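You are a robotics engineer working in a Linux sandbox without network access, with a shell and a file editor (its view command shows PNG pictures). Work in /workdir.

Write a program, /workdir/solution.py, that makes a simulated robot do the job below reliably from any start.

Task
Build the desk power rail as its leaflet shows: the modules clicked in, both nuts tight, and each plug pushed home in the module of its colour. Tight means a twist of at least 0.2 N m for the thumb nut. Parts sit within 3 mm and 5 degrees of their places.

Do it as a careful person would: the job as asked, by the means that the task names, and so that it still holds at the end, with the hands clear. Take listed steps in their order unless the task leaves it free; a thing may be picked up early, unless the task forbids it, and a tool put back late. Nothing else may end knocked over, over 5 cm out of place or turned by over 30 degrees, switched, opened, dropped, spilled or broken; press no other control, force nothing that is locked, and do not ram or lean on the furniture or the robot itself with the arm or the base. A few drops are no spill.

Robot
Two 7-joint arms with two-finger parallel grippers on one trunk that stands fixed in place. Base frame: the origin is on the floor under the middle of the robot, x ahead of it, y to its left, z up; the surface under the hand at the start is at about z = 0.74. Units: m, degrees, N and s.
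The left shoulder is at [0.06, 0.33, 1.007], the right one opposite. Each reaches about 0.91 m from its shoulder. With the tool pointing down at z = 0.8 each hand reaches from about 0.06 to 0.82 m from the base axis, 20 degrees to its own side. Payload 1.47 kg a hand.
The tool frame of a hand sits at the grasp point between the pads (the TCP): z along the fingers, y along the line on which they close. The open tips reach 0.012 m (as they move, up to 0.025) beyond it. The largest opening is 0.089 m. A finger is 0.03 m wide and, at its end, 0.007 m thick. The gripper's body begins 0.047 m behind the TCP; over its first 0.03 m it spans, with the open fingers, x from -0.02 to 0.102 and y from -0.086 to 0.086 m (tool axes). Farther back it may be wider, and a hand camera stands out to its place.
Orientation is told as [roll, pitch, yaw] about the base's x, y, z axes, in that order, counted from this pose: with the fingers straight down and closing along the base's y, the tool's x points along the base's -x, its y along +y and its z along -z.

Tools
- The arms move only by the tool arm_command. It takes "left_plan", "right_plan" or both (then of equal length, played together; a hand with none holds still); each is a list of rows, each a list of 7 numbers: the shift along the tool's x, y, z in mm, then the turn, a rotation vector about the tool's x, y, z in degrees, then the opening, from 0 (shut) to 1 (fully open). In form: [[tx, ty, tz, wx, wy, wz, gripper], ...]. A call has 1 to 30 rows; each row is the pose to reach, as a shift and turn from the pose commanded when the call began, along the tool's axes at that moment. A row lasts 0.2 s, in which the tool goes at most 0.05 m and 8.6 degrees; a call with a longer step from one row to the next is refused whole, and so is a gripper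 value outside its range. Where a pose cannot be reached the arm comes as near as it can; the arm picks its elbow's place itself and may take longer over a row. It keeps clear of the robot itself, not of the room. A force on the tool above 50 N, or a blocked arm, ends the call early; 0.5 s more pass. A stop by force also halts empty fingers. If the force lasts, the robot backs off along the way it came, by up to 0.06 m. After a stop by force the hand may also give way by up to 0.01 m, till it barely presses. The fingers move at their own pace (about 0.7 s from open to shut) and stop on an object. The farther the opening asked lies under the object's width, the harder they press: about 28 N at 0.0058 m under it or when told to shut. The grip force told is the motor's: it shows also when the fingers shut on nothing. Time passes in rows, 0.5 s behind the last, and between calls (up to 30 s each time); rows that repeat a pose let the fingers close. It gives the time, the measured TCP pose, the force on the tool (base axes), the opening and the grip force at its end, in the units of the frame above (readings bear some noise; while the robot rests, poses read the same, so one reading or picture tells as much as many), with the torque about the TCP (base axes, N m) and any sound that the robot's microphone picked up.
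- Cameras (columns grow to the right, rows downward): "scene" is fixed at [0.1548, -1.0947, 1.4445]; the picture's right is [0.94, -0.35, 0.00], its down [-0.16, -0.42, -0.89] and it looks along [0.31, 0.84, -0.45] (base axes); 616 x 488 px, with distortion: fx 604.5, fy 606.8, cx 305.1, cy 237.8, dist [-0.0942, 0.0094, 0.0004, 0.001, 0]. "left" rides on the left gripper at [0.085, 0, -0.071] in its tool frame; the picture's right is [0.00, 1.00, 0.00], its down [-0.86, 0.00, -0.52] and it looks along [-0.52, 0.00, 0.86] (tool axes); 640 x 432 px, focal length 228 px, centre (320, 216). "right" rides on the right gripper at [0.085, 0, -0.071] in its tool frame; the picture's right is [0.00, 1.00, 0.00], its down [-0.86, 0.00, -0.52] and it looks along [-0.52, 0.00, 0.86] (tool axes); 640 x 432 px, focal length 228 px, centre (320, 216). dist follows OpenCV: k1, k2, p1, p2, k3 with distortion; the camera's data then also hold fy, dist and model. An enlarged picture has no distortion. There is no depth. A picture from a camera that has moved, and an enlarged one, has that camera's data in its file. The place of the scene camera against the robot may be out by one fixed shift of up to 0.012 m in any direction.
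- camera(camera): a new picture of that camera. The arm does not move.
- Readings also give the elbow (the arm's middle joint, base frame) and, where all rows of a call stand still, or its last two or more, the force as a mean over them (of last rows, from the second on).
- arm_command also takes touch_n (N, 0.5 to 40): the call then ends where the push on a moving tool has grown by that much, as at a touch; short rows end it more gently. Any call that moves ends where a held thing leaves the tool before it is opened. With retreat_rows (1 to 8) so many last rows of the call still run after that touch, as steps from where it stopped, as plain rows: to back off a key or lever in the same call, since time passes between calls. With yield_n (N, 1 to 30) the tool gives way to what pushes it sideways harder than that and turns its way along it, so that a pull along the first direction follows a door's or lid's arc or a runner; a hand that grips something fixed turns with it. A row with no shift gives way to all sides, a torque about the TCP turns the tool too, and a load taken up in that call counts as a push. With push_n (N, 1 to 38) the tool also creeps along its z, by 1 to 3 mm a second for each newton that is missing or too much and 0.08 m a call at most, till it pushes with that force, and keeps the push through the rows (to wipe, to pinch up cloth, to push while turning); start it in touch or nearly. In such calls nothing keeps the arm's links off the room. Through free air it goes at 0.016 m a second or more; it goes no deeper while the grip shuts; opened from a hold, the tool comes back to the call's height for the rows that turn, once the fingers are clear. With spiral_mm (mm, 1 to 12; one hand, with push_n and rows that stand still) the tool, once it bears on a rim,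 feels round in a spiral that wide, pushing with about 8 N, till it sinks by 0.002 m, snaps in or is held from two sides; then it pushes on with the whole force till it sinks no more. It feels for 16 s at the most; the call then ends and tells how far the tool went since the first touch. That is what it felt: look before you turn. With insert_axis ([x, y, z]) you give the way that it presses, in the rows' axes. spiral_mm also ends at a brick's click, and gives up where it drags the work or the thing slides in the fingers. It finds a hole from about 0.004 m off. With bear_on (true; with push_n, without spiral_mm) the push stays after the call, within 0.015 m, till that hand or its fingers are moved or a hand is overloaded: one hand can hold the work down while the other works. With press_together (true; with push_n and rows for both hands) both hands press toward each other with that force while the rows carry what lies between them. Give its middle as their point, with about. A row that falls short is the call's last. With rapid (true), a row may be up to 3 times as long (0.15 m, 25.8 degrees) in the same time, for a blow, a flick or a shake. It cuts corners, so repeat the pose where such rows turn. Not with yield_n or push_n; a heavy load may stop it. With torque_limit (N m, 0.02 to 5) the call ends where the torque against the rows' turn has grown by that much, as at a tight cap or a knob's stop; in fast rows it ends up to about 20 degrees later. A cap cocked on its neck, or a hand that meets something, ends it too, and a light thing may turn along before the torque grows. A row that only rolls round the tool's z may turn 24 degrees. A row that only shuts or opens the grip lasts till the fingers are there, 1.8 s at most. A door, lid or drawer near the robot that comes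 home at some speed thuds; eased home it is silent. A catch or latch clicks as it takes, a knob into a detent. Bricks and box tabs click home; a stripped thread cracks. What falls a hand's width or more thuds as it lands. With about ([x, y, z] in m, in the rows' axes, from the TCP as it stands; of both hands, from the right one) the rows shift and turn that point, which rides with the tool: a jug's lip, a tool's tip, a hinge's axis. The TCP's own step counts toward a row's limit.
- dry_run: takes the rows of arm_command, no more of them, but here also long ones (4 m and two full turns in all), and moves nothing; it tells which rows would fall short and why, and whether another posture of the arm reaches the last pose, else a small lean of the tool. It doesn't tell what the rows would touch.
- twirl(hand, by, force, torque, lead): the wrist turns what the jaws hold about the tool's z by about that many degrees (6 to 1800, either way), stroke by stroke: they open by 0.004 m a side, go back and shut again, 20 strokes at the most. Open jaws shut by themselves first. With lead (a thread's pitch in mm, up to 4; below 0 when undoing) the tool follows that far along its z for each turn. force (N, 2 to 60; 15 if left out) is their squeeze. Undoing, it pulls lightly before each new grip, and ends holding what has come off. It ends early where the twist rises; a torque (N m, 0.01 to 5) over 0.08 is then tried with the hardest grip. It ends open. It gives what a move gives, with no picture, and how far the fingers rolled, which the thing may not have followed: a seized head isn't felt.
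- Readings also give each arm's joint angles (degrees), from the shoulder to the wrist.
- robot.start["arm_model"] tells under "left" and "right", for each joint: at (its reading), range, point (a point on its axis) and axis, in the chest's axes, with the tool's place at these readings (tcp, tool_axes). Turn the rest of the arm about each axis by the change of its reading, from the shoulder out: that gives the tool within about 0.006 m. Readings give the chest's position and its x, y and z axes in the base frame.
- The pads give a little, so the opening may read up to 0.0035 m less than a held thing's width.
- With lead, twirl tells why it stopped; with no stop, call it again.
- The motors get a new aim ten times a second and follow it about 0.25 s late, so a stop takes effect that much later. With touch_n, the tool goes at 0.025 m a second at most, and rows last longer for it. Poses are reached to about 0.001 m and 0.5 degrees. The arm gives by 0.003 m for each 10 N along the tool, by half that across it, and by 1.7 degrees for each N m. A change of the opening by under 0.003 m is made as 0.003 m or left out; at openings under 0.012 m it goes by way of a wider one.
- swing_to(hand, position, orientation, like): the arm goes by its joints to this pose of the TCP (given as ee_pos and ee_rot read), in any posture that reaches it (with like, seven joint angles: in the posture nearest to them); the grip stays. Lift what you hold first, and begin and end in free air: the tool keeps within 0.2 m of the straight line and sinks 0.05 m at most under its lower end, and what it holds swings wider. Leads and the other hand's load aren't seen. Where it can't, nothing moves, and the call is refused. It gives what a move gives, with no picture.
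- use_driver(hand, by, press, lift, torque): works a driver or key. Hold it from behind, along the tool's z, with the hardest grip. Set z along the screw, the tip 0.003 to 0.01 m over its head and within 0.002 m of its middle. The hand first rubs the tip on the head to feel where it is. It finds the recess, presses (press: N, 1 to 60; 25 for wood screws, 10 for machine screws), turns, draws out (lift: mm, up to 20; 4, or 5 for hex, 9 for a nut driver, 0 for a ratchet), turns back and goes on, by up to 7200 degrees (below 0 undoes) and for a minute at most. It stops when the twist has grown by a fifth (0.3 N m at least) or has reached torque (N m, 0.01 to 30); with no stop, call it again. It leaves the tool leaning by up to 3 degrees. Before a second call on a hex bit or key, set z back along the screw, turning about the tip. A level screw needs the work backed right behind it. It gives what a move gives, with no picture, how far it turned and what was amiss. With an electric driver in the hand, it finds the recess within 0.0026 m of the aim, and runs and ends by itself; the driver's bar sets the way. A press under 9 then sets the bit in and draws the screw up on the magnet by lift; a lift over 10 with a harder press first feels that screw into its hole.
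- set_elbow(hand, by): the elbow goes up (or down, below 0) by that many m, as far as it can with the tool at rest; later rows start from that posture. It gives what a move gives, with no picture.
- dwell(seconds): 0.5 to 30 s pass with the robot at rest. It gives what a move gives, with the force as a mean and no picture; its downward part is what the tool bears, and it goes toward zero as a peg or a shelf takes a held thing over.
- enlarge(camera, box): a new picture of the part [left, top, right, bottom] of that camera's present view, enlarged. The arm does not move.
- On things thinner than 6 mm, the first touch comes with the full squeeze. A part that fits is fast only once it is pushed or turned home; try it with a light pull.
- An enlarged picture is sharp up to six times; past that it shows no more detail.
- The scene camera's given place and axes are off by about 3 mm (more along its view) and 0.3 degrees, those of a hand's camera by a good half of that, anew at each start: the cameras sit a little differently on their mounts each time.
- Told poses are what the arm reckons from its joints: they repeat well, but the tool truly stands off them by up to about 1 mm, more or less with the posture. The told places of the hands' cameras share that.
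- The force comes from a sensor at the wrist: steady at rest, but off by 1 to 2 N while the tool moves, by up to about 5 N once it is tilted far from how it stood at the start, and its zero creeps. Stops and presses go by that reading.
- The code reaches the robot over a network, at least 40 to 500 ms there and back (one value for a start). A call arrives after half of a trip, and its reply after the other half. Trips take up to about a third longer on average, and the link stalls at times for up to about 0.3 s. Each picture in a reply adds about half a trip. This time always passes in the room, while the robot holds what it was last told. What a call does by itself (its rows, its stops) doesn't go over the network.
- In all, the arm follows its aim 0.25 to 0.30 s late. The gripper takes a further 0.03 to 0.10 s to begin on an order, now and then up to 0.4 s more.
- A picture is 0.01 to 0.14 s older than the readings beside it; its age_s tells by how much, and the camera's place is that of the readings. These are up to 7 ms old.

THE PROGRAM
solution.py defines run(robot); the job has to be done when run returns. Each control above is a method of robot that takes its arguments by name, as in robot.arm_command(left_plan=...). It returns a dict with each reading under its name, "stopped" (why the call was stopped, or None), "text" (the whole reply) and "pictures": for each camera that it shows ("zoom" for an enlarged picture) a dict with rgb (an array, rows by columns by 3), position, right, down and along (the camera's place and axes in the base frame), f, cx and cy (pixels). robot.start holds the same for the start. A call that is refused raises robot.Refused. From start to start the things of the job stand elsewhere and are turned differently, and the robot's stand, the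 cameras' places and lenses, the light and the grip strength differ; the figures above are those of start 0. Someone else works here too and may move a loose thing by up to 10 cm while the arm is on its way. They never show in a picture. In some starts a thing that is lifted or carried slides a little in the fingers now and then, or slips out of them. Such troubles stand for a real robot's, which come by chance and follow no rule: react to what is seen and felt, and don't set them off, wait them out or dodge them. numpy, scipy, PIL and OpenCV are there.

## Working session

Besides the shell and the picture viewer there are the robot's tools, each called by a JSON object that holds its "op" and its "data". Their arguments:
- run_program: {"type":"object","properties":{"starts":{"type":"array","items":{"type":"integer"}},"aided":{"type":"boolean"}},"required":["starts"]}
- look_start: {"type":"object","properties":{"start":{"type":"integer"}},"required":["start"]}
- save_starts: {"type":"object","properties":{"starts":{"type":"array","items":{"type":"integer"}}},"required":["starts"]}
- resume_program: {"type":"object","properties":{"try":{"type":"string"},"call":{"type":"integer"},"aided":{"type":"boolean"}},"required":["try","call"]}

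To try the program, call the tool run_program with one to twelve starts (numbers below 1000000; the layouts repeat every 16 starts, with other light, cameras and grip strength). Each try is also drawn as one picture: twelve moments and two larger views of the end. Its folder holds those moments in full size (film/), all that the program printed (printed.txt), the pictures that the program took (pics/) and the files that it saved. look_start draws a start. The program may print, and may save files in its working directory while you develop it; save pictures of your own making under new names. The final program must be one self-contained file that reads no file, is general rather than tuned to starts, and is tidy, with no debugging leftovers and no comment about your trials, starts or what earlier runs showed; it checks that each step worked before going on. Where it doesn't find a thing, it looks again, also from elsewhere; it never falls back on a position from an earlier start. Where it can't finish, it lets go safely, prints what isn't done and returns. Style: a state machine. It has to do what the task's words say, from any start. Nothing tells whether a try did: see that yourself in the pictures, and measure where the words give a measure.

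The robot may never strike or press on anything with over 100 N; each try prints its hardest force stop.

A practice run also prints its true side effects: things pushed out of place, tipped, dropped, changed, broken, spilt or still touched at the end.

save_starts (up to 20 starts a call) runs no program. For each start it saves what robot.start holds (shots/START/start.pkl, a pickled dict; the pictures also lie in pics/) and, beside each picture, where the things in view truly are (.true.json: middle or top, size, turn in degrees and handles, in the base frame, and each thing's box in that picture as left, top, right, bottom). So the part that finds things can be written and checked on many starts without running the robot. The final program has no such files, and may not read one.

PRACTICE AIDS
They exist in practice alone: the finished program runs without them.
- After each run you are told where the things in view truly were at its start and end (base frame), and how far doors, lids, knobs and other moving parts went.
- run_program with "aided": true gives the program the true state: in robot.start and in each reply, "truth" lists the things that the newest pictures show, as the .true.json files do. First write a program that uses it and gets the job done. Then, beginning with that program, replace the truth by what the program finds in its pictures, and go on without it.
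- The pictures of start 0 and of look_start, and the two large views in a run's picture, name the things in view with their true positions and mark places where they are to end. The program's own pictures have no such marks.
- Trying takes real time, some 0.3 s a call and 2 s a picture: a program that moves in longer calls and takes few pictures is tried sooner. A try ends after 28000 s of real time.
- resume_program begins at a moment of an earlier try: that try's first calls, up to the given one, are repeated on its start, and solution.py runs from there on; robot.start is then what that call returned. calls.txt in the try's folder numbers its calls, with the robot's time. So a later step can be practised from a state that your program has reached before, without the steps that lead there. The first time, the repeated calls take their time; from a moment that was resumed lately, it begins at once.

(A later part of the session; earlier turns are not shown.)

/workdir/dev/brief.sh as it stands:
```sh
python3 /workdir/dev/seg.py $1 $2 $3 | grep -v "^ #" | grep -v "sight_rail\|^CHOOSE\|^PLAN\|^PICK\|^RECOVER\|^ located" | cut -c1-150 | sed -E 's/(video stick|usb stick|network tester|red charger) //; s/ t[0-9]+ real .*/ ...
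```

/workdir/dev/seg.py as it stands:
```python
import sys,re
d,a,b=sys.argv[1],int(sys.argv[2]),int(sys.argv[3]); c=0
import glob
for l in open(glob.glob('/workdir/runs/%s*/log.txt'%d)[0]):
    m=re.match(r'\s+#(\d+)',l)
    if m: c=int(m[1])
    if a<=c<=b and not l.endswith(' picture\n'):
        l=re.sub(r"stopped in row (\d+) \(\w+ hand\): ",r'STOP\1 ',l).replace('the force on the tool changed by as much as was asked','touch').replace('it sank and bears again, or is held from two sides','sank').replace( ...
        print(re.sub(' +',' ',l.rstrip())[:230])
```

```bash
cd /workdir && cat dev/t68.py && cat dev/lib.py && cat src/e_fit.py
```

```text
# fascia search regression
exec(open('/workdir/dev/lib.py').read())
k,n=map(int,sys.argv[2].split('/')); i=0
for d in sorted(glob.glob('/workdir/runs/%s_*/'%sys.argv[1])):
    firsts=0
    for st,name,a,e in states(d):
        if not (st=='SURVEY' and (name=='fascia' or 'first' in sys.argv and not name) or st=='LOCATE' and name=='fascia' and 'locate' in sys.argv): continue
        if 'first' in sys.argv and name: continue
        if 'locate' in sys.argv and st!='LOCATE': continue
        i+=1
        if i%n!=k: continue
        s,b=snap(d+'s%04d_%s.pkl'%(a,st)); part=b.parts[12]; pics=[load(f) for f in pics_after(d,a,e)]
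        t=[t for p in pics for t in p.extra or [] if 'fascia' in t['name']]; t0=time.time()
        sc,T=b.find_fascia(part,pics) if st=='SURVEY' else settle_fascia(part.pose,pics,b.screens(part.middle,part,span=0.3))
        print(d[14:-1],st[0],a,'%.2f'%sc,*((((apply(T,FASCIA.middle)-t[0]['centre'])/MM).round(1),round(angle(T[:3,2],Z)),t[0]['tilt']) if t else ''),'%.0fs'%(time.time()-t0),flush=True)
import pickle,time,glob,sys,os
for f in sorted(glob.glob('/workdir/src/[a-i]_*.py')): exec(compile(open(f).read(),f,'exec'))
np.set_printoptions(precision=4,suppress=True,linewidth=200)
def load(fn):
    d=pickle.load(open(fn if fn.endswith('.pkl') else fn+'.pkl','rb'))
    if 'png' in d: d['rgb']=cv2.imdecode(np.frombuffer(d['png'],np.uint8),1)[:,:,::-1].copy()
    if 'camera' not in d:
        d['camera']=pose(d['position'],Rotation.from_matrix(np.array([d['right'],d['down'],d['along']]).T).as_matrix()); d['tool']=d['camera']@inverse(NOMINAL_MOUNT); d['gap']=FULL_GAP
    p=Picture(d,d['camera'],d['tool'],d['gap']); p.extra=d.get('extra'); p.name=fn
    return p
def sheet(out,ims,cols=3,scale=1.0,gain=1.0,labels=None):
    o=[]
    for i,im in enumerate(ims):
        im=np.clip(im[:,:,::-1]*gain,0,255).astype('uint8')
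        if scale!=1: im=cv2.resize(im,None,fx=scale,fy=scale,interpolation=cv2.INTER_AREA if scale<1 else cv2.INTER_CUBIC)
        im=np.ascontiguousarray(im)
        if labels: cv2.putText(im,str(labels[i]),(4,14),0,0.45,(0,255,255),1)
        o.append(im)
    H=max(i.shape[0] for i in o);W=max(i.shape[1] for i in o)
    o=[cv2.copyMakeBorder(i,0,H-i.shape[0],0,W-i.shape[1],0) for i in o]
    while len(o)%cols: o.append(np.zeros_like(o[0]))
    cv2.imwrite('/workdir/view/'+out+'.png',np.vstack([np.hstack(o[i:i+cols]) for i in range(0,len(o),cols)]))
def overlay(pic,items,up=1,gain=1.0,screens=no_screens):
    im=np.clip(pic.rgb*gain,0,255).astype('uint8')
    if up!=1: im=cv2.resize(im,None,fx=up,fy=up,interpolation=cv2.INTER_CUBIC)
    for shape,T in items:
        l=visible_edges(shape,T,pic,screens)
        if not len(l): continue
        m,s,w,ln=measure(l,T,pic,0.6*MM)
        for uv,mm,ss in zip(pic.project(apply(T,l[:,:3])),m,s):
            ok=ss*np.exp(-(mm/0.36/MM)**2)
            cv2.circle(im,tuple(np.round(((uv+0.5)*up-0.5)*16).astype(int)),20,(0,255,255) if ok>0.3 else (255,0,255),-1,cv2.LINE_AA,4)
    return im
def all_lines(shape,eye):
    h=shape.hides; shape.hides=lambda e,p,g=0: np.zeros(len(p),bool)
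    l=shape.edges(eye); shape.hides=h
    return l
def bundle(make,par,free,inst,reaches=(1.2,0.8,0.6,0.5,0.5,0.4,0.4),screens=no_screens,verbose=True,psig=3.0):
    """inst: list of dict(pics,T,leeway,prior)"""
    par=dict(par); par0=dict(par)
    for reach in np.array(reaches)*MM:
        sh=make(**par); pert=[make(**{**par,k:par[k]+1e-4}) for k in free]
        H=np.eye(len(free))/psig**2; g=np.array([par0[k]-par[k] for k in free])/psig**2; back=[]; sc=[]
        for I in inst:
            T=I['T']; Js=[];Ms=[];Ws=[];F=[]
            for p in I['pics']:
                eye=apply(inverse(T),p.eye); L=all_lines(sh,eye)
                P=apply(T,L[:,:3]); uv=p.project(P)
                keep=~sh.hides(eye,L[:,:3])&((uv>4)&(uv<p.size-5)).all(1)
                for s,S,m in screens(p): keep&=~s.hides(apply(inverse(S),p.eye),apply(inverse(S),P),m)
                if keep.sum()<3: continue
                miss,st,ways,ln=measure(L[keep],T,p,reach)
                D=[]
                for q in pert:
                    L2=all_lines(q,eye)
                    D.append((((L2[keep,:3]-L[keep,:3])@T[:3,:3].T)*ways).sum(1)/1e-4 if len(L2)==len(L) else np.zeros(keep.sum()))
                lev=(L[keep,:3]-sh.middle)@T[:3,:3].T
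                Js.append(np.column_stack([ways,np.cross(lev,ways)]+D)); Ms.append(miss); Ws.append(ln*st/(1+(miss/(0.5*reach))**2)**2/(1.5*reach)**2)
                F.append((st*np.exp(-(miss/0.36/MM)**2)@ln/ln.sum()))
            J=np.vstack(Js);M=np.concatenate(Ms);W=np.concatenate(Ws); I['score']=np.mean(F)
            A=(J.T*W)@J; b=(J.T*W)@M
            lw=np.array(I.get('leeway',[20]*3+[40]*3))*np.repeat([MM,np.pi/180],3); S=I.get('prior',T)
            drift=np.concatenate([apply(S,sh.middle)-apply(T,sh.middle),np.radians(rotvec(S[:3,:3]@T[:3,:3].T))])
            A[:6,:6]+=np.diag(1/lw**2); b[:6]+=drift/lw**2
            Ai=np.linalg.inv(A[:6,:6]); H+=A[6:,6:]-A[6:,:6]@Ai@A[:6,6:]; g+=b[6:]-A[6:,:6]@Ai@b[:6]; back.append((Ai,A[:6,6:],b[:6]))
        d=np.linalg.solve(H,g)
        for k,x in zip(free,d): par[k]+=x
        for I,(Ai,B,b) in zip(inst,back):
            step=Ai@(b-B@d); T=I['T']; R=Rotation.from_rotvec(step[3:]).as_matrix()@T[:3,:3]
            I['T']=pose(apply(T,sh.middle)+step[:3]-R@sh.middle,R)
    if verbose: print({k:(round(float(par[k]),2),round(float(s),2)) for k,s in zip(free,np.sqrt(np.diag(np.linalg.inv(H))))},'score %.2f'%np.mean([I['score'] for I in inst]))
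    return par
RUNS=sorted(glob.glob('/workdir/runs/00[67]_*/'))
def finger_marks(px=15,pz=11,bx=16.3,bt=6.4,cz=10.6,py=0,g=44.4):
    m=[]
    for s in (-1,1):
        P=lambda x,y,z: np.array([x,s*(g+y),z])*MM
        m+=[stroke(P(bx,bt,-2),P(bx,bt,8),0.5*MM),stroke(P(15.3,2.8,cz),P(15.3,5.4,cz),0.15*MM),
            stroke(P(-11,py,pz),P(11,py,pz),1.0*MM),stroke(P(-px,py,-8),P(-px,py,7),0.8*MM)]
    return Shape([box(1,1,(-60,-59))],marks=m,bare=True)
_mounts={}
def mount_of(d,h):
    if (d,h) not in _mounts:
        pics=[load(d+f'fing_{h}_{k}') for k in 'ab']
        for p in pics: p.camera=NOMINAL_MOUNT
        T,s=max((fit(finger_marks(),pose(NOMINAL_MOUNT[:3,2]*k*MM),pics,WIDE+FINE,leeway=[5,5,5,.15,.15,.15]) for k in (-3,0,3)),key=lambda x:x[1])
        _mounts[d,h]=(inverse(T)@NOMINAL_MOUNT,T,s,pics)
    return _mounts[d,h]
def cload(f):
    p=load(f); h='left' if 'left' in os.path.basename(f) else 'right'
    p.camera=p.tool@mount_of(os.path.dirname(f)+'/',h)[0]; p.hand=h
    return p
def truth_of(d):
    return pickle.load(open(d+'truth.pkl','rb'))
def rail_truth(d):
    c=[t for t in truth_of(d) if t['name']=='red charger'][0]['centre']
    return pose([c[0]-0.18,c[1]-0.3,0.758],turn(Z,-90))
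def ortho(p,T,xr,yr,z,res=0.25,grid=10):
    xs=np.arange(xr[0],xr[1],res); ys=np.arange(yr[1],yr[0],-res)
    G=np.stack(list(np.meshgrid(xs,ys))+[np.full((len(ys),len(xs)),z)],-1)*MM
    im=cv2.remap(p.rgb,p.project(apply(T,G)).astype(np.float32),None,cv2.INTER_CUBIC)
    if grid:
        for x in range(int(np.ceil(xr[0]/grid))*grid,int(xr[1]),grid):
            u=int(round((x-xr[0])/res)); cv2.line(im,(u,0),(u,8),(0,255,255)); cv2.putText(im,str(x),(u-10,20),0,0.35,(0,255,255))
        for y in range(int(np.ceil(yr[0]/grid))*grid,int(yr[1]),grid):
            v=int(round((yr[1]-y)/res)); cv2.line(im,(0,v),(8,v),(0,255,255)); cv2.putText(im,str(y),(10,v+4),0,0.35,(0,255,255))
    return im
def tri(obs):
    A=np.zeros((3,3));b=np.zeros(3)
    for p,uv in obs:
        r=unit(p.rays(np.array(uv,float))); P=np.eye(3)-np.outer(r,r); A+=P; b+=P@p.eye
    x=np.linalg.solve(A,b)
    return x,[np.round(p.project(x)-uv,1) for p,uv in obs]
def board_points():
    g=lambda xr,yr: [[x,y,0] for x in np.arange(*xr,8) for y in np.arange(*yr,8)]
    return np.array(g((-380,380),(-70,-42))+g((-380,380),(42,64))+g((-100,380),(130,235))+g((-380,-215),(-42,140))+g((215,380),(-42,140)))*MM
_bal={}
def bload(f):
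    p=cload(f); d=os.path.dirname(f)+'/'
    if (d,p.hand) not in _bal:
        c=np.vstack([sample(cload(g),apply(rail_truth(d),board_points())) for g in glob.glob(d+f'survey_{p.hand}*')])
        _bal[d,p.hand]=np.median(tones(c,0)[1],0)-BOARD_TINT
    p.balance=_bal[d,p.hand]
    return p
def part_named(n):
    return [p for p in leaflet_parts() if p.name.endswith(n)][0]
def levels_at(T,place):
    l=apply(inverse(T),place)[:2]; out=np.max(np.maximum(BOARD.bounds[0,:2]-l,l-BOARD.bounds[1,:2]))
    return [0.758+z*MM for z,ok in ((TABLE,out>-0.035),(0,out<0.02)) if ok]
_load=load
def load(fn):
    p=_load(fn); d=pickle.load(open(fn if fn.endswith('.pkl') else fn+'.pkl','rb'))
    if 'balance' in d: p.balance=np.array(d['balance'])
    return p
def snap(f):
    s=pickle.load(open(f,'rb')); b=Bench(); b.rail=s['rail']
    for p,d in zip(b.parts,s['parts']): vars(p).update(d)
    return s,b
def pics_after(d,call,upto):
    return [f for f in sorted(glob.glob(d+'p*.pkl')) if call<int(f[-8:-4])<=upto]
def states(d):
    out=[]
    for l in open(d+'log.txt'):
        import re
        m=re.match(r'([A-Z_]+) (.*?)\s+call (\d+)',l)
        if m: out.append((m[1],m[2],int(m[3])))
    return [(a,b,c,(out[i+1][2] if i+1<len(out) else 99999)) for i,(a,b,c) in enumerate(out)]
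def true_near(p,part,place):
    key=part.name.replace('first ','').replace('second ','')
    c=[t for t in p.extra or [] if key in t['name']]
    return min(c,key=lambda t:np.linalg.norm(t['centre']-place)) if c else None
def true_rail(p,b):
    """rail origin from the truth of seated modules and plugs in the holder"""
    est=[]
    for q in b.parts:
        if q.kind=='module' and q.placed: off=q.seat[:3,3]
        elif q.kind=='plug' and not q.placed: off=np.array([q.stand,HOLDER_Y,0])*MM
        else: continue
        off=turn(Z,-90)@off; t=true_near(p,q,b.rail[:3,3]+off)
        if t is not None and np.linalg.norm((t['centre']-off-b.rail[:3,3])[:2])<0.006 and t['tilt']<4: est.append((t['centre']-off)[:2])
    return pose([*np.mean(est,0),0.758],turn(Z,-90)) if est else None


# ---------------------------------------------------- fitting shapes to edges

class EdgeField:
    """Measures how far the nearest edge of a picture lies from expected edge points."""

    def __init__(self, picture):
        self.picture, self.levels = picture, {}

    def level(self, k):
        """The picture at 1 / 2**k of its size, and the slope that its grain alone gives."""
        if k not in self.levels:
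            image = cv2.pyrDown(self.level(k - 1)[0]) if k else \
                cv2.GaussianBlur(self.picture.rgb.astype(np.float32), (0, 0), 0.8)
            slope = np.linalg.norm(image[::3, 2:] - image[::3, :-2], axis=2) / 2
            self.levels[k] = image, float(np.percentile(slope, 35))
        return self.levels[k]

    def search(self, pixels, normals, reach):
        """Offsets along the normals (pixels) and the strengths (0 to 1) of the edges there."""
        k = int(np.clip(np.log2(max(reach, 1) / 3.5), 0, 3))
        image, grain = self.level(k)
        n = int(np.clip(np.ceil(reach / 2 ** k), 2, 9)) + 2
        steps = np.arange(-n, n + 1)
        grid = (pixels[:, None, None] / 2 ** k + steps[:, None] * normals[:, None, None]
                + np.array([-2.0, 0, 2])[:, None, None] * (normals[:, ::-1] * [1, -1])[:, None, None])
        grid = grid.reshape(len(pixels), -1, 2).astype(np.float32)
        values = cv2.remap(image, grid, None, cv2.INTER_LINEAR, borderMode=cv2.BORDER_REPLICATE)
        values = values.reshape(len(pixels), 3, -1, 3)
        across = values.mean(axis=1)
        slope = np.linalg.norm(across[:, 2:] - across[:, :-2], axis=2) / 2
        along = np.linalg.norm(values[:, 2, 2:-2] - values[:, 0, 2:-2], axis=2) / 4
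        before, peak, after = slope[:, :-2], slope[:, 1:-1], slope[:, 2:]
        offsets = (steps[2:-2] + np.clip(0.5 * (after - before) / (2 * peak - before - after + 1e-6), -0.5, 0.5)) * 2 ** k
        clear = np.maximum(peak - 1.5 * along - grain, 0) * ((peak >= before) & (peak >= after))
        strength = clear / (clear + 1.0 + grain)
        best = np.argmax(strength * np.exp(-(offsets / reach) ** 2 * 1.5), axis=1)
        rows = np.arange(len(pixels))
        return offsets[rows, best], strength[rows, best]


def no_screens(picture):
    return ()


def unscreened(picture, points, screens):
    """Which points lie in the picture and behind none of its (shape, pose, margin) screens."""
    pixels = picture.project(points)
    keep = ((pixels > 4) & (pixels < picture.size - 5)).all(axis=1)
    for screen, S, margin in screens(picture):
        back = inverse(S)
        keep[keep] = ~screen.hides(apply(back, picture.eye), apply(back, points[keep]), margin)
    return keep


def visible_edges(shape, T, picture, screens):
    lines = shape.edges(apply(inverse(T), picture.eye))
    return lines[unscreened(picture, apply(T, lines[:, :3]), screens)]


def measure(lines, T, picture, reach):
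    """For each edge point: its miss (m), the edge's strength and the way that a shift acts."""
    points, tangents = apply(T, lines[:, :3]), lines[:, 3:] @ T[:3, :3].T
    pixels = picture.project(points)
    run = picture.project(points + tangents * MM) - pixels
    normals = unit(run[:, ::-1] * [1, -1] + 1e-9)
    scale = ((points - picture.eye) @ picture.camera[:3, 2]) / picture.f
    offsets, strength = picture.field.search(pixels, normals, reach / np.median(scale))
    slant = ((pixels - picture.centre) * normals).sum(axis=1, keepdims=True) / picture.f
    ways = np.hstack([normals, -slant]) @ picture.camera[:3, :3].T
    length = np.minimum(np.linalg.norm(run, axis=1) * scale / MM, 1)
    return offsets * scale, strength, ways, length


WIDE, NEAR, FINE = (4, 4, 3, 2, 1.4, 1, 0.7), (2.5, 1.8, 1.2, 0.8, 0.6, 0.6), (1.0, 0.7, 0.6, 0.6)


def fit(shape, T, pictures, reaches=NEAR, leeway=None, screens=no_screens, axes=np.eye(3)):
    """Move the shape from pose T onto the pictures' edges.

    `reaches` are the search widths of the rounds (mm). `leeway` (mm and degrees, along
    `axes`) ties the result to T. Gives the pose and the share of edges that were found.
    """
    start, pivot = T, shape.middle
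    leeway = np.array([20] * 3 + [40] * 3 if leeway is None else leeway) * np.repeat([MM, np.pi / 180], 3)
    tie = np.kron(np.eye(2), axes.T) / leeway[:, None]
    pixel = min(np.linalg.norm(apply(T, pivot) - p.eye) / p.f for p in pictures)
    for i, reach in enumerate(np.maximum(np.array(reaches) * MM, 1.3 * min(pixel, MM))):
        if i % 3 == 0 or i == len(reaches) - 1:
            seen = [(p, visible_edges(shape, T, p, screens)) for p in pictures]
            seen = [(p, lines) for p, lines in seen if len(lines)]
        if not seen:
            return T, 0.0
        miss, strength, ways, length = map(np.concatenate, zip(*(measure(l, T, p, reach) for p, l in seen)))
        levers = (np.vstack([l[:, :3] for _, l in seen]) - pivot) @ T[:3, :3].T
        J = np.hstack([ways, np.cross(levers, ways)])
        drift = np.concatenate([apply(start, pivot) - apply(T, pivot), np.radians(rotvec(start[:3, :3] @ T[:3, :3].T))])
        step = np.zeros(6)
        for width in reach * np.array([1.0, 0.5, 0.35]):
            weight = length * strength / (1 + ((miss - J @ step) / width) ** 2) ** 2 / (1.5 * reach) ** 2
            step = np.linalg.solve((J.T * weight) @ J + tie.T @ tie, (J.T * weight) @ miss + tie.T @ tie @ drift)
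        R = Rotation.from_rotvec(step[3:]).as_matrix() @ T[:3, :3]
        T = pose(apply(T, pivot) + step[:3] - R @ pivot, R)
    found = strength * np.exp(-((miss - J @ step) / (0.6 * reach)) ** 2)
    return T, float(found @ length / length.sum())
```

```bash
cd /workdir && sh dev/brief.sh 021_start60 960 1300 | head -120
```

```text
ALIGN 960 | held_pose 0.80 [-0.2 0. -0.2] r[-0. 0. 0.] | held_pose 0.74 [0.1 0. 0. ] r[-0. 0. 0.] |INSERT 966 | h 21.0 | h 11.1 | h 10.0 | h 7.2 | h 7.0 | h 7.0 |
VERIFY 979 | offset_from_seat [-0.1 -0.3 0.4] r[ 2. 0.2 -0.1] |
LOCATE 984 | move left final w13 lean 0>0 to [529.8 -89.8 790.3] | puh 0.86 moved [ 0.2 -0.1 0.1] | !!SETBACK ALIGN INJECTED DROP |
VERIFY 1001 | offset_from_seat None |
SURVEY 1006 | examine 0.31 [542.8 -91.2 801.1] tilt 171 | examine 0.32 [542.9 -91.3 802.9] tilt 169 | examine 0.32 [542.9 -91.3 802.9] tilt 169 | survey [('network te',[543,-91,803]),('video stic',[711,145,793])] |
LOCATE 1027 | examine 0.31 [540.8 -91.3 796. ] tilt 167 | move right transfer w15 lean 6>60 to [384.5 -78.2 753.3] | puh 0.35 moved [1. 3.9 0.1] | !!SETBACK PICK the fingers met something |
SURVEY 1039 | examine 0.29 [542.2 -91. 804.2] tilt 168 | examine 0.27 [542.1 -91.1 802.1] tilt 171 | examine 0.29 [542.2 -91. 804.2] tilt 168 | survey [('network te',[542,-91,804]),('video stic',[711,145,793])] |
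LOCATE 1057 | examine 0.40 [530.2 -91.3 811. ] tilt 164 | move right transfer w15 lean 59>0 to [380.4 -79.3 753.3] | puh 0.37 moved [ 0.2 0.5 -0. ] |SET_DOWN 1068 | !!SETBACK SET_DOWN the part slipped from the fingers |
SURVEY 1070 | examine 0.49 [509.6 -90.3 807.4] tilt 19 | examine 0.69 [697. 134.2 793.7] tilt 1 | examine 0.13 [ 502.9 -139.6 775.1] tilt 17 | survey [('network te',[510,-90,807]),('video stic',[697,134,794])] |
LOCATE 1091 | examine 0.49 [509.5 -91.2 809.4] tilt 18 | move right final w13 lean 18>0 to [529.5 -89.8 790.3] | puh 0.70 moved [ 1.4 -0.2 -0.1] |ALIGN 1106 | held_pose 0.87 [0.1 0. 0.1] r[-0. 0. 0.] | !!SETBACK ALIGN the part or its seat is not to be made out | held_pose 0.81 [ 0. -0. 0.] r[ 0. 0. -0.] |SET_DOWN 1111 | held_pose 0.81 [ 0. -0.1 0. ] r[ 0. 0. -0.] |
LOCATE 1116 | examine 0.57 [384.6 -86. 761.2] tilt 0 | move right final w15 lean 0>0 to [529.5 -89.8 790.3] | puh 0.71 moved [0.3 0.3 0.1] |ALIGN 1127 | held_pose 0.76 [0.1 0.1 0. ] r[-0. 0. 0.] | held_pose 0.77 [ 0.1 0. -0.1] r[-0. 0. 0.] |INSERT 1132 | h 21.2 | h 21.1 | h 21.1 | h 21.1 | h 21.1 | h 20.5 | h 20.4 | h 19.8 | h 19.5 | h 11.1 | h 11.1 |ALIGN 1148 | held_pose 0.74 [-0.2 -0. -0.4] r[ 0. 0.1 -0. ] | held_pose 0.82 [ 0.2 -0. -0.1] r[ 0. 0.1 -0. ] |INSERT 1154 | h 21.6 | h 21.6 | h 21.6 | h 21.6 | h 13.3 | h 11.5 | h 11.5 |ALIGN 1166 | !!SETBACK ALIGN the part slipped from the fingers |
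VERIFY 1170 | offset_from_seat None |
SURVEY 1176 | examine 0.29 [473.5 -76.8 790.7] tilt 153 | examine 0.00 [526.1 -3.9 785. ] tilt 0 | examine 0.00 [508.3 -35.1 798.2] tilt 92 | examine 0.00 [526.1 -3.9 785. ] tilt 0 | survey [('network te',[473,-77,791]),('video stic',[697,134,794])] |
LOCATE 1193 | examine 0.39 [479.3 -74.9 791. ] tilt 1 | move right final w13 lean 1>0 to [529.5 -89.8 790.3] | puh 0.38 moved [ 1.8 0.8 -0. ] | !!SETBACK PICK the fingers met something |
SURVEY 1203 | survey [('network te',[481,-74,791]),('video stic',[697,134,794])] |
LOCATE 1222 | examine 0.32 [479.3 -70.8 786.3] tilt 9 | move right final w15 lean 9>0 to [529.5 -89.8 790.3] | puh 0.21 moved [ 0.7 -3.4 0.1] | !!SETBACK PICK the fingers met something |
SURVEY 1232 | examine 0.31 [479.9 -71.6 792.3] tilt 150 | examine 0.00 [ 536.1 -173.2 765.2] tilt 90 | examine 0.00 [ 540.9 -161.1 813.5] tilt 87 | examine 0.00 [ 541.8 -139.8 812.5] tilt 89 | survey [('network te',[480,-72,792]),('video stic',[697,134,794])] |
LOCATE 1250 | examine 0.26 [474.7 -72.1 793.5] tilt 12 | move right final w15 lean 12>0 to [529.5 -89.8 790.3] | puh 0.38 moved [ 2.9 -2.9 0. ] | !!SETBACK PICK the fingers met something |
SURVEY 1260 | examine 0.42 [473.2 -74.6 786.9] tilt 37 | examine 0.00 [ 541. -153. 795.2] tilt 90 | examine 0.00 [ 541. -150.3 795.2] tilt 90 | examine 0.00 [ 540.9 -154.3 795.2] tilt 90 | survey [('network te',[473,-75,787]),('video stic',[697,134,794])] |
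LOCATE 1280 | examine 0.33 [480.7 -69.6 792.4] tilt 161 | move right transfer w13 lean 56>7 to [388.7 -93.8 750.8] | !!SETBACK PICK STOP2 the force on the tool passed its limit at 57 N (the readings are from after the stop); the commanded pose is now  |
LOCATE 1290 | examine 0.29 [481.2 -69.7 790. ] tilt 160 | move right transfer w13 lean 58>0 to [380.4 -79.3 754.3] | puh 0.18 moved [-3.9 2.7 0. ] | !!SETBACK PICK the network tester has moved |FINISH 1298 |END could not take the part: the has moved ['network tester','video stick'] |
```

```bash
cd /workdir && python3 dev/seg.py 021_start60 990 1135 | cut -c1-260 | head -150; ls runs/021_start60 | tr '\n' ' ' | grep -o 'p1[01][0-9][0-9]' | tr '\n' ' '
```

```text
 located [710.1 200.4 785.8] tilt 0 head -90 True
PLAN network tester call 990 t2722 real 3059
 move network tester left final w13 lean 0>0 goal [529.8 -89.8 790.3] r[ 0. 0. -89.9]
PICK network tester call 990 t2722 real 3061
 #991 t2728 l arm8 [710.4 201.8 855.6] [-0.1,0.2,-180.0] F [-0.7,-2.1,-0.2] gap 27.5 J [28,48,-28,70,22,67,0]
 pose_under_hand 0.86 moved [ 0.2 -0.1 0.1]
 #993 t2730 l arm4 [710.4 201. 835.8] [-0.1,0.2,180.0] F [-0.3,-1.6,0.2] gap 27.5 J [28,49,-27,71,22,64,0]
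 #994 t2733 l arm6 {T: 5} [710.3 201. 810.5] [-0.1,0.2,180.0] F [-0.5,-1.4,0.0] gap 27.5 J [28,51,-26,72,23,62,0]
 #995 t2734 l arm1 [710.4 201.1 810.9] [-0.1,0.3,-180.0] F [-0.4,-1.6,0.6] gap 14.0 J [28,51,-26,72,23,62,0]
 #996 t2736 l arm5 [710.4 201.3 833.2] [-0.1,0.3,-180.0] F [-0.1,-1.4,0.1] gap 14.0 J [28,49,-26,71,22,64,0]
 #997 t2742 l arm25 [530.4 -89.4 868.4] [-0.1,0.3,180.0] F [-0.3,-1.5,0.0] gap 14.0 J [60,39,-25,82,17,63,32]
 #998 t2744 l arm1 [530.9 -89.5 868.3] [-0.5,0.0,180.0] F [-0.2,-1.5,0.1] gap 23.2 J [60,40,-25,81,17,64,32]
 #999 t2745 l arm2 [530.9 -89.5 868.4] [-0.5,0.0,180.0] F [-0.3,-1.5,0.1] gap 23.2 J [60,40,-25,81,17,64,32]
 #1000 t2746 l arm1 [530.9 -89.5 868.4] [-0.5,0.0,180.0] F [-0.3,-1.6,0.2] gap 5.9 J [60,40,-25,81,17,64,32]
 !!SETBACK ALIGN network tester INJECTED DROP
RECOVER network tester call 1000 t2746 real 3079
 #1001 t2749 l arm6 [531. -89.6 912.6] [-0.5,0.0,-180.0] F [-0.3,-1.8,0.0] gap 5.9 J [60,37,-26,77,16,69,33]
CHOOSE network tester call 1001 t2749 real 3080
VERIFY network tester call 1001 t2749 real 3080
 #1002 t2754 l arm19 [ 359. 420. 1000.6] [-0.1,-0.2,-179.9] F [-0.2,-1.8,0.4] gap 5.9 J [39,-47,-42,139,-29,81,12]
 #1003 t2757 r arm13 [ 467. -169.3 908.2] [-0.2,14.9,179.8] F [-0.8,-0.5,0.4] gap 88.4 J [-23,-14,47,143,8,34,17]
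 #1005 t2761 r arm9 [466.3 -9.5 908.4] [-0.2,14.8,179.8] F [-0.9,-0.5,0.4] gap 88.4 J [-20,13,64,123,-31,44,63]
 sight_rail 0.61 off [-0.6 -0.1 0.2] r[-0. -0.1 -0.3]
 offset_from_seat None
SURVEY network tester call 1006 t2761 real 3088
 #1007 t2765 r arm6 [465.9 -9.9 959.8] [-0.2,14.9,179.8] F [-0.9,-0.3,0.4] gap 88.4 J [-25,5,68,119,-19,49,54]
 #1008 t2766 r arm3 [455.9 -10. 959.4] [-0.2,14.9,179.8] F [-0.7,-0.5,0.3] gap 88.4 J [-26,1,69,121,-15,48,52]
 #1009 t2769 r swi0 [ 359.9 -420.3 1000.1] [0.1,0.0,-179.8] F [-0.9,-0.4,0.6] gap 88.4 J [-16,-32,0,141,0,71,-17]
 #1010 t2774 r arm18 [ 554.8 -12.8 1011.6] [0.1,14.9,90.1] F [-1.3,-0.3,0.4] gap 88.4 J [16,37,36,63,-31,97,138]
 #1012 t2777 r arm9 [ 591. -134.2 1012.8] [0.2,14.9,90.1] F [-1.1,-0.5,0.4] gap 88.4 J [-1,28,37,77,-28,89,127]
 #1014 t2781 r arm9 [ 591.4 -274.5 1012.8] [0.2,14.9,90.1] F [-1.2,-0.5,0.5] gap 88.4 J [-19,16,36,92,-24,80,112]
 #1016 t2784 r arm9 [ 590.8 -404.5 1012.2] [0.2,14.9,90.1] F [-1.1,-0.4,0.7] gap 88.4 J [-28,12,30,97,-22,74,97]
 #1018 t2789 r arm17 [ 360. -419.7 999.6] [-0.1,0.0,179.8] F [-0.9,-0.3,0.5] gap 88.4 J [-27,-33,8,141,5,72,-21]
 #1019 t2794 l arm18 [ 589.4 22.1 1011.4] [-0.1,15.0,-90.0] F [-1.1,-1.9,-0.2] gap 5.9 J [48,41,-24,54,3,95,118]
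 #1020 t2796 l arm1 [ 589.3 22.2 1011.4] [-0.1,15.0,-90.0] F [-1.2,-1.8,-0.4] gap 88.7 J [48,41,-24,54,3,95,118]
 #1022 t2799 l arm9 [ 589.2 162.1 1011.6] [-0.1,15.0,-90.0] F [-1.2,-2.2,-0.3] gap 88.7 J [46,22,-28,83,-4,82,109]
 #1024 t2803 l arm9 [ 589. 302.3 1012.1] [-0.1,15.0,-90.0] F [-0.7,-1.6,-0.2] gap 88.7 J [38,14,-33,96,-8,74,98]
 #1026 t2806 l arm9 [ 589.4 432.6 1012. ] [-0.2,15.0,-90.0] F [-0.8,-1.8,-0.1] gap 88.7 J [28,13,-37,98,-8,70,84]
 examine network tester 0.31 [542.8 -91.2 801.1] tilt 171
 examine network tester 0.32 [542.9 -91.3 802.9] tilt 169
 examine network tester 0.32 [542.9 -91.3 802.9] tilt 169
 survey [('network te',[543,-91,803]),('video stic',[711,145,793])]
CHOOSE network tester call 1027 t2806 real 3119
LOCATE network tester call 1027 t2806 real 3119
 #1028 t2820 l arm17 [359.1 419.5 999.9] [0.1,0.2,-179.8] F [-0.6,-1.5,0.2] gap 88.7 J [33,-44,-38,140,-26,78,9]
 #1029 t2823 r arm13 [ 479.5 -171.1 912.3] [0.0,14.9,-179.8] F [-0.8,-0.4,0.9] gap 88.4 J [-21,-12,44,140,4,34,19]
 #1031 t2827 r arm9 [479.4 -10.7 912.2] [0.0,14.9,-179.8] F [-0.6,-0.6,0.7] gap 88.4 J [-14,13,57,120,-30,45,60]
 examine network tester 0.31 [540.8 -91.3 796. ] tilt 167
 located [540.8 -91.3 796. ] tilt 167 head 90 False
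PLAN network tester call 1032 t2827 real 3131
 move network tester right transfer w15 lean 6>60 goal [384.5 -78.2 753.3] r[ 80.2 80.2 -61.5]
PICK network tester call 1032 t2827 real 3136
 #1033 t2839 r arm17 [547.4 -99.2 865.2] [5.5,-2.6,88.5] F [-0.9,-0.6,0.7] gap 29.5 J [-9,27,37,104,-13,58,124]
 pose_under_hand 0.35 moved [1. 3.9 0.1]
 #1035 t2842 r arm4 [548.1 -96.1 849.7] [5.4,-2.6,88.6] F [-1.0,-1.6,7.6] gap 29.5 J [-8,28,36,105,-14,56,125]
 #1036 t2843 r arm2 [547.4 -95.7 848. ] [5.6,-3.0,89.0] F [-1.5,-1.9,10.5] gap 30.1 J [-8,29,36,105,-14,56,124]
 #1037 t2845 r arm1 [544.9 -94.9 845.9] [5.3,-2.6,88.8] F [-3.2,-2.5,11.4] gap 31.1 J [-8,28,36,106,-14,55,125]
 #1038 t2847 r arm6 {T: 5} [545. -94.9 844.5] [5.2,-2.5,88.9] F [0.0,-0.5,2.8] gap 30.1 J [-7,28,36,106,-14,55,125] ['STOP3 touch']
 !!SETBACK PICK network tester the fingers met something
RECOVER network tester call 1038 t2847 real 3153
 #1039 t2849 r arm6 [548.6 -95.2 888.4] [5.4,-2.5,88.9] F [-0.8,-0.5,0.6] gap 29.5 J [-8,25,37,102,-11,61,124]
SURVEY network tester call 1039 t2849 real 3156
 #1040 t2852 r arm9 [ 545.9 -11. 1011.7] [0.1,15.1,90.0] F [-0.9,-0.5,0.9] gap 29.5 J [18,34,32,66,-27,96,137]
 #1041 t2854 r arm1 [ 546.1 -11.3 1011.7] [0.1,15.0,89.9] F [-0.9,-0.6,0.5] gap 88.7 J [18,34,32,66,-27,96,137]
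 #1043 t2857 r arm9 [ 587.1 -135.8 1011.5] [0.1,15.0,89.9] F [-1.0,-0.6,0.6] gap 88.7 J [3,25,31,79,-25,88,125]
 #1045 t2860 r arm9 [ 595.6 -270.4 1011.8] [0.1,15.0,89.9] F [-0.9,-0.4,0.3] gap 88.7 J [-10,16,26,91,-22,79,111]
 #1047 t2864 r arm9 [ 591.6 -398. 1011.3] [0.1,15.0,89.9] F [-0.9,-0.3,0.6] gap 88.7 J [-24,12,25,97,-21,74,98]
 #1049 t2869 r arm17 [ 359.7 -420.2 998.9] [0.0,0.0,-179.9] F [-0.8,-0.4,0.4] gap 88.7 J [-21,-32,3,141,2,71,-19]
 #1050 t2874 l arm18 [ 586. 30.7 1012.1] [0.1,14.8,-90.0] F [-1.0,-1.1,0.6] gap 88.7 J [44,37,-17,59,-2,93,120]
 #1052 t2877 l arm9 [ 584.1 169.5 1012.2] [0.0,14.9,-89.7] F [-1.0,-1.8,0.4] gap 88.7 J [40,20,-21,86,-7,81,111]
 #1054 t2881 l arm9 [ 598.5 299.2 1011.9] [0.0,14.9,-89.7] F [-0.9,-1.6,0.1] gap 88.7 J [31,15,-25,93,-9,75,99]
 #1056 t2884 l arm9 [ 590. 436.8 1012.3] [0.0,14.9,-89.7] F [-0.9,-1.7,0.4] gap 88.7 J [22,12,-30,98,-9,70,86]
 examine network tester 0.29 [542.2 -91. 804.2] tilt 168
 examine network tester 0.27 [542.1 -91.1 802.1] tilt 171
 examine network tester 0.29 [542.2 -91. 804.2] tilt 168
 survey [('network te',[542,-91,804]),('video stic',[711,145,793])]
CHOOSE network tester call 1057 t2884 real 3182
LOCATE network tester call 1057 t2884 real 3182
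 #1058 t2896 l arm17 [359.4 419.6 999.9] [-0.1,0.0,-179.9] F [-0.2,-1.8,0.2] gap 88.7 J [26,-40,-34,140,-22,76,5]
 #1059 t2900 r arm13 [ 484.7 -160.4 913.6] [-0.2,14.9,180.0] F [-1.2,-0.5,0.6] gap 88.7 J [-12,-8,36,138,-2,35,25]
 #1061 t2904 r arm9 [485.2 -0.7 914. ] [-0.2,15.0,179.9] F [-0.9,-0.6,0.7] gap 88.7 J [-4,13,47,118,-28,45,60]
 examine network tester 0.40 [530.2 -91.3 811. ] tilt 164
 located [530.2 -91.3 811. ] tilt 164 head -89 False
PLAN network tester call 1062 t2904 real 3195
 move network tester right transfer w15 lean 59>0 goal [380.4 -79.3 753.3] r[104.3 -60.2 80. ]
PICK network tester call 1062 t2904 real 3200
 #1063 t2918 r arm25 [ 532.6 -106.9 867. ] [-4.4,58.9,-93.7] F [-0.9,0.1,0.5] gap 30.1 J [-64,66,77,127,-8,31,-83]
 pose_under_hand 0.37 moved [ 0.2 0.5 -0. ]
 #1065 t2921 r arm4 [ 532.3 -106.7 846.7] [-4.4,58.9,-93.7] F [-0.9,-0.2,0.5] gap 30.1 J [-62,68,74,126,-9,29,-84]
 #1066 t2923 r arm6 {T: 5} [ 530.8 -106.6 821.3] [-4.4,58.9,-93.7] F [-1.1,-0.2,0.4] gap 30.1 J [-61,70,71,126,-10,28,-86]
 #1067 t2924 r arm1 [ 530.8 -106.7 821.6] [-4.4,58.8,-93.7] F [-1.4,-0.1,0.5] gap 16.0 J [-61,70,71,126,-10,28,-86]
 #1068 t2926 r arm5 [ 529.8 -105.7 843.3] [-4.4,58.7,-93.6] F [-0.9,2.5,-7.9] gap 16.0 J [-62,68,74,127,-9,29,-84]
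SET_DOWN network tester call 1068 t2926 real 3217
 #1069 t2930 r arm20 [402. -87.9 822.8] [3.4,6.6,-63.6] F [-0.9,0.0,0.6] gap 7.6 J [-50,19,81,142,-22,34,-68] ['STOP13 the held thing left the tool']
 !!SETBACK SET_DOWN network tester the part slipped from the fingers
RECOVER network tester call 1069 t2930 real 3231
 #1070 t2932 r arm6 [399.9 -88.8 868.2] [3.3,6.6,-63.6] F [-1.0,-0.2,0.6] gap 7.6 J [-68,21,101,140,-22,42,-67]
SURVEY network tester call 1070 t2932 real 3233
 #1071 t2935 r arm8 [399.5 -89.2 960.2] [3.4,6.6,-63.6] F [-0.8,-0.2,0.6] gap 7.6 J [-79,29,118,132,-23,60,-63]
 #1072 t2936 r arm3 [389.6 -89.6 959.7] [3.4,6.6,-63.6] F [-0.8,-0.3,0.7] gap 7.6 J [-80,30,120,133,-24,60,-62]
 #1073 t2940 r swi0 [ 359.7 -419.7 1000.3] [-0.2,0.1,179.9] F [-0.9,-0.3,0.7] gap 7.6 J [-16,-32,0,141,0,71,-17]
 #1074 t2945 r arm18 [ 569.2 -26.1 1011.9] [0.2,14.9,90.2] F [-1.3,-0.5,0.8] gap 7.6 J [15,37,35,62,-30,97,135]
 #1075 t2947 r arm1 [ 569. -26.2 1012.1] [0.2,14.8,90.2] F [-1.3,-0.5,0.7] gap 88.4 J [15,37,35,62,-30,97,135]
 #1077 t2950 r arm8 [ 594.1 -117.1 1012. ] [0.1,14.9,90.1] F [-1.0,-0.2,0.7] gap 88.4 J [2,30,36,74,-29,91,128]
 #1079 t2954 r arm10 [ 578. -282.5 1012.2] [0.1,14.9,90.0] F [-1.0,-0.2,0.7] gap 88.4 J [-17,12,32,97,-21,78,110]
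 #1081 t2957 r arm9 [ 599.7 -406.7 1012.1] [0.1,14.9,90.1] F [-1.0,-0.3,0.5] gap 88.4 J [-28,14,29,95,-23,74,97]
 #1083 t2962 r arm17 [ 359.5 -419.2 1000.4] [0.0,0.3,-179.9] F [-1.0,-0.3,0.8] gap 88.4 J [-26,-33,8,141,4,71,-21]
 #1084 t2967 l arm18 [ 572.1 35.5 1010.6] [-0.1,15.0,-89.9] F [-0.9,-1.7,-0.1] gap 88.7 J [40,32,-8,65,-8,91,124]
 #1086 t2970 l arm8 [ 588. 150.8 1011.2] [-0.1,15.0,-89.9] F [-1.2,-1.6,0.2] gap 88.7 J [33,22,-11,82,-10,83,114]
 #1088 t2974 l arm10 [ 581.7 320. 1012.3] [-0.1,15.0,-89.9] F [-1.0,-1.7,0.2] gap 88.7 J [23,10,-17,98,-12,74,100]
 #1090 t2977 l arm8 [ 577.5 444.2 1011.7] [-0.1,15.0,-89.9] F [-1.0,-1.9,0.2] gap 88.7 J [15,9,-23,101,-12,69,86]
 examine network tester 0.49 [509.6 -90.3 807.4] tilt 19
 examine video stick 0.69 [697. 134.2 793.7] tilt 1
 examine video stick 0.13 [ 502.9 -139.6 775.1] tilt 17
 survey [('network te',[510,-90,807]),('video stic',[697,134,794])]
CHOOSE network tester call 1091 t2977 real 3264
LOCATE network tester call 1091 t2977 real 3264
 #1092 t2986 l arm16 [360. 419.7 999.3] [-0.2,-0.1,-179.9] F [-0.8,-1.8,0.2] gap 88.7 J [19,-37,-29,140,-18,74,1]
 #1093 t2989 r arm13 [ 468. -146.3 937.6] [0.1,15.0,179.8] F [-1.0,-0.3,0.6] gap 88.4 J [-20,-15,45,138,7,40,21]
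 #1095 t2993 r arm9 [468.1 13.5 938.3] [0.1,15.0,179.8] F [-1.0,-0.6,0.5] gap 88.4 J [-15,13,62,116,-30,50,63]
 examine network tester 0.49 [509.5 -91.2 809.4] tilt 18
 located [509.5 -91.2 809.4] tilt 18 head 86 False
PLAN network tester call 1096 t2993 real 3276
 move network tester right final w13 lean 18>0 goal [529.5 -89.8 790.3] r[ 0. 0. -89.9]
PICK network tester call 1096 t2993 real 3278
 #1097 t3001 r arm4 [467.5 13.7 959.7] [0.1,15.0,179.9] F [-1.1,-0.3,0.4] gap 27.5 J [-16,11,63,115,-26,52,60]
 #1098 t3002 r arm3 [458.1 13.3 959.8] [0.1,15.0,179.8] F [-1.0,-0.4,0.6] gap 27.5 J [-17,8,64,116,-24,52,60]
 #1099 t3005 r swi0 [ 360. -420.4 1000.4] [0.0,0.2,180.0] F [-1.1,-0.4,0.4] gap 27.5 J [-17,-32,0,141,0,71,-17]
 #1100 t3011 r arm25 [ 493.9 -109.4 886. ] [1.1,-17.0,-15.4] F [-1.0,-0.5,0.5] gap 27.5 J [22,2,8,133,-21,34,-118]
 #1101 t3013 r arm3 [504.1 -88.1 877.7] [-2.4,-18.2,-3.1] F [-0.9,-0.8,0.6] gap 27.5 J [22,6,9,130,-25,33,-125]
 pose_under_hand 0.70 moved [ 1.4 -0.2 -0.1]
 #1103 t3016 r arm4 [505.1 -88.5 857.1] [-2.4,-18.1,-3.2] F [-1.0,-0.5,0.5] gap 27.5 J [22,9,9,130,-28,30,-123]
 #1104 t3018 r arm6 {T: 5} [505. -89.9 832.9] [-2.4,-18.2,-3.2] F [-1.1,-0.3,0.7] gap 27.5 J [23,12,8,131,-31,27,-120]
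 #1105 t3019 r arm1 [505.1 -89.9 833. ] [-2.4,-18.2,-3.2] F [-1.0,-0.5,0.8] gap 14.0 J [23,12,8,131,-31,27,-120]
 #1106 t3021 r arm5 [505.3 -90.1 855.2] [-2.7,-18.2,-3.0] F [-1.0,-0.4,0.3] gap 14.0 J [22,9,9,130,-28,30,-122]
ALIGN network tester call 1106 t3021 real 3298
 #1107 t3027 r arm25 [526.3 -89.8 860.2] [0.6,1.1,-167.8] F [-1.0,-0.4,0.5] gap 14.0 J [31,17,-3,114,0,48,15]
 #1108 t3029 r arm3 [527.7 -90.5 860.9] [0.2,0.2,180.0] F [-1.0,-0.4,0.5] gap 14.0 J [32,18,-5,113,2,50,26]
 held_pose 0.87 shift(tool) [0.1 0. 0.1] r[-0. 0. 0.]
 sight_rail 0.14 off [-3.8 -0.9 0.3] r[ 0. 0. -0.]
 !!SETBACK ALIGN network tester the part or its seat is not to be made out
RECOVER network tester call 1109 t3029 real 3317
 #1110 t3032 r arm5 [527.9 -90.2 891.2] [0.2,0.2,-180.0] F [-1.0,-0.3,0.3] gap 14.0 J [32,15,-5,111,1,54,26]
 held_pose 0.81 shift(tool) [ 0. -0. 0.] r[ 0. 0. -0.]
SET_DOWN network tester call 1111 t3032 real 3347
 #1112 t3062 r arm11 [382.4 -85.8 809. ] [-0.1,-0.1,-180.0] F [-1.0,-0.4,0.5] gap 14.0 J [37,4,0,142,0,34,37]
 held_pose 0.81 shift(tool) [ 0. -0.1 0. ] r[ 0. 0. -0.]
 #1114 t3065 r arm7 {T: 3} [382.7 -86.3 785.7] [-0.1,-0.1,-180.0] F [-1.2,-0.5,1.6] gap 14.0 J [37,8,0,142,0,30,37] ['STOP7 touch']
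 #1115 t3066 r arm1 [382.8 -86.1 785.7] [-0.1,-0.1,-180.0] F [-1.1,-0.3,0.7] gap 24.8 J [37,8,0,142,0,30,37]
 #1116 t3068 r arm6 [383.2 -85.8 831. ] [-0.1,-0.1,-180.0] F [-1.0,-0.3,0.4] gap 25.2 J [37,1,0,141,0,38,37]
p1004 p1006 p1011 p1013 p1015 p1017 p1021 p1023 p1025 p1027 p1030 p1032 p1034 p1042 p1044 p1046 p1048 p1051 p1053 p1055 p1057 p1060 p1062 p1064 p1076 p1078 p1080 p1082 p1085 p1087 p1089 p1091 p1094 p1096 p1102 p1109 p1111 p1113 p1119 p1121 p1123 p1129 p1131 p1151 p1153 p1169 p1174 p1176 p1178 p1180 p1182 p1184 p1187 p1189 p1191 p1193 p1196 p1198 
```

```bash
cd /workdir && cat dev/show.py; python3 dev/show.py 021_start60 1004 1006 1030 1032 1034 1060 1062 1064 1094 tester
```

```text
exec(open('/workdir/dev/lib.py').read())
d=glob.glob('/workdir/runs/%s*/'%sys.argv[1])[0]
ns=[int(a) for a in sys.argv[2:] if a.isdigit()]
names=[a for a in sys.argv[2:] if not a.isdigit()]
fs=sorted(glob.glob(d+'p*.pkl'))
pics=[]
for n in ns:
    f=min(fs,key=lambda f:abs(int(f[-8:-4])-n)); p=load(f); pics.append(p)
    for t in p.extra or []:
        if any(a in t['name'] for a in names): print(f[-9:-4],t)
sheet('show',[p.rgb for p in pics],cols=min(len(pics),2 if len(pics)<=4 else 3),scale=1.0 if len(pics)<=4 else 0.7,labels=[p.name[-9:-4] for p in pics])
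```

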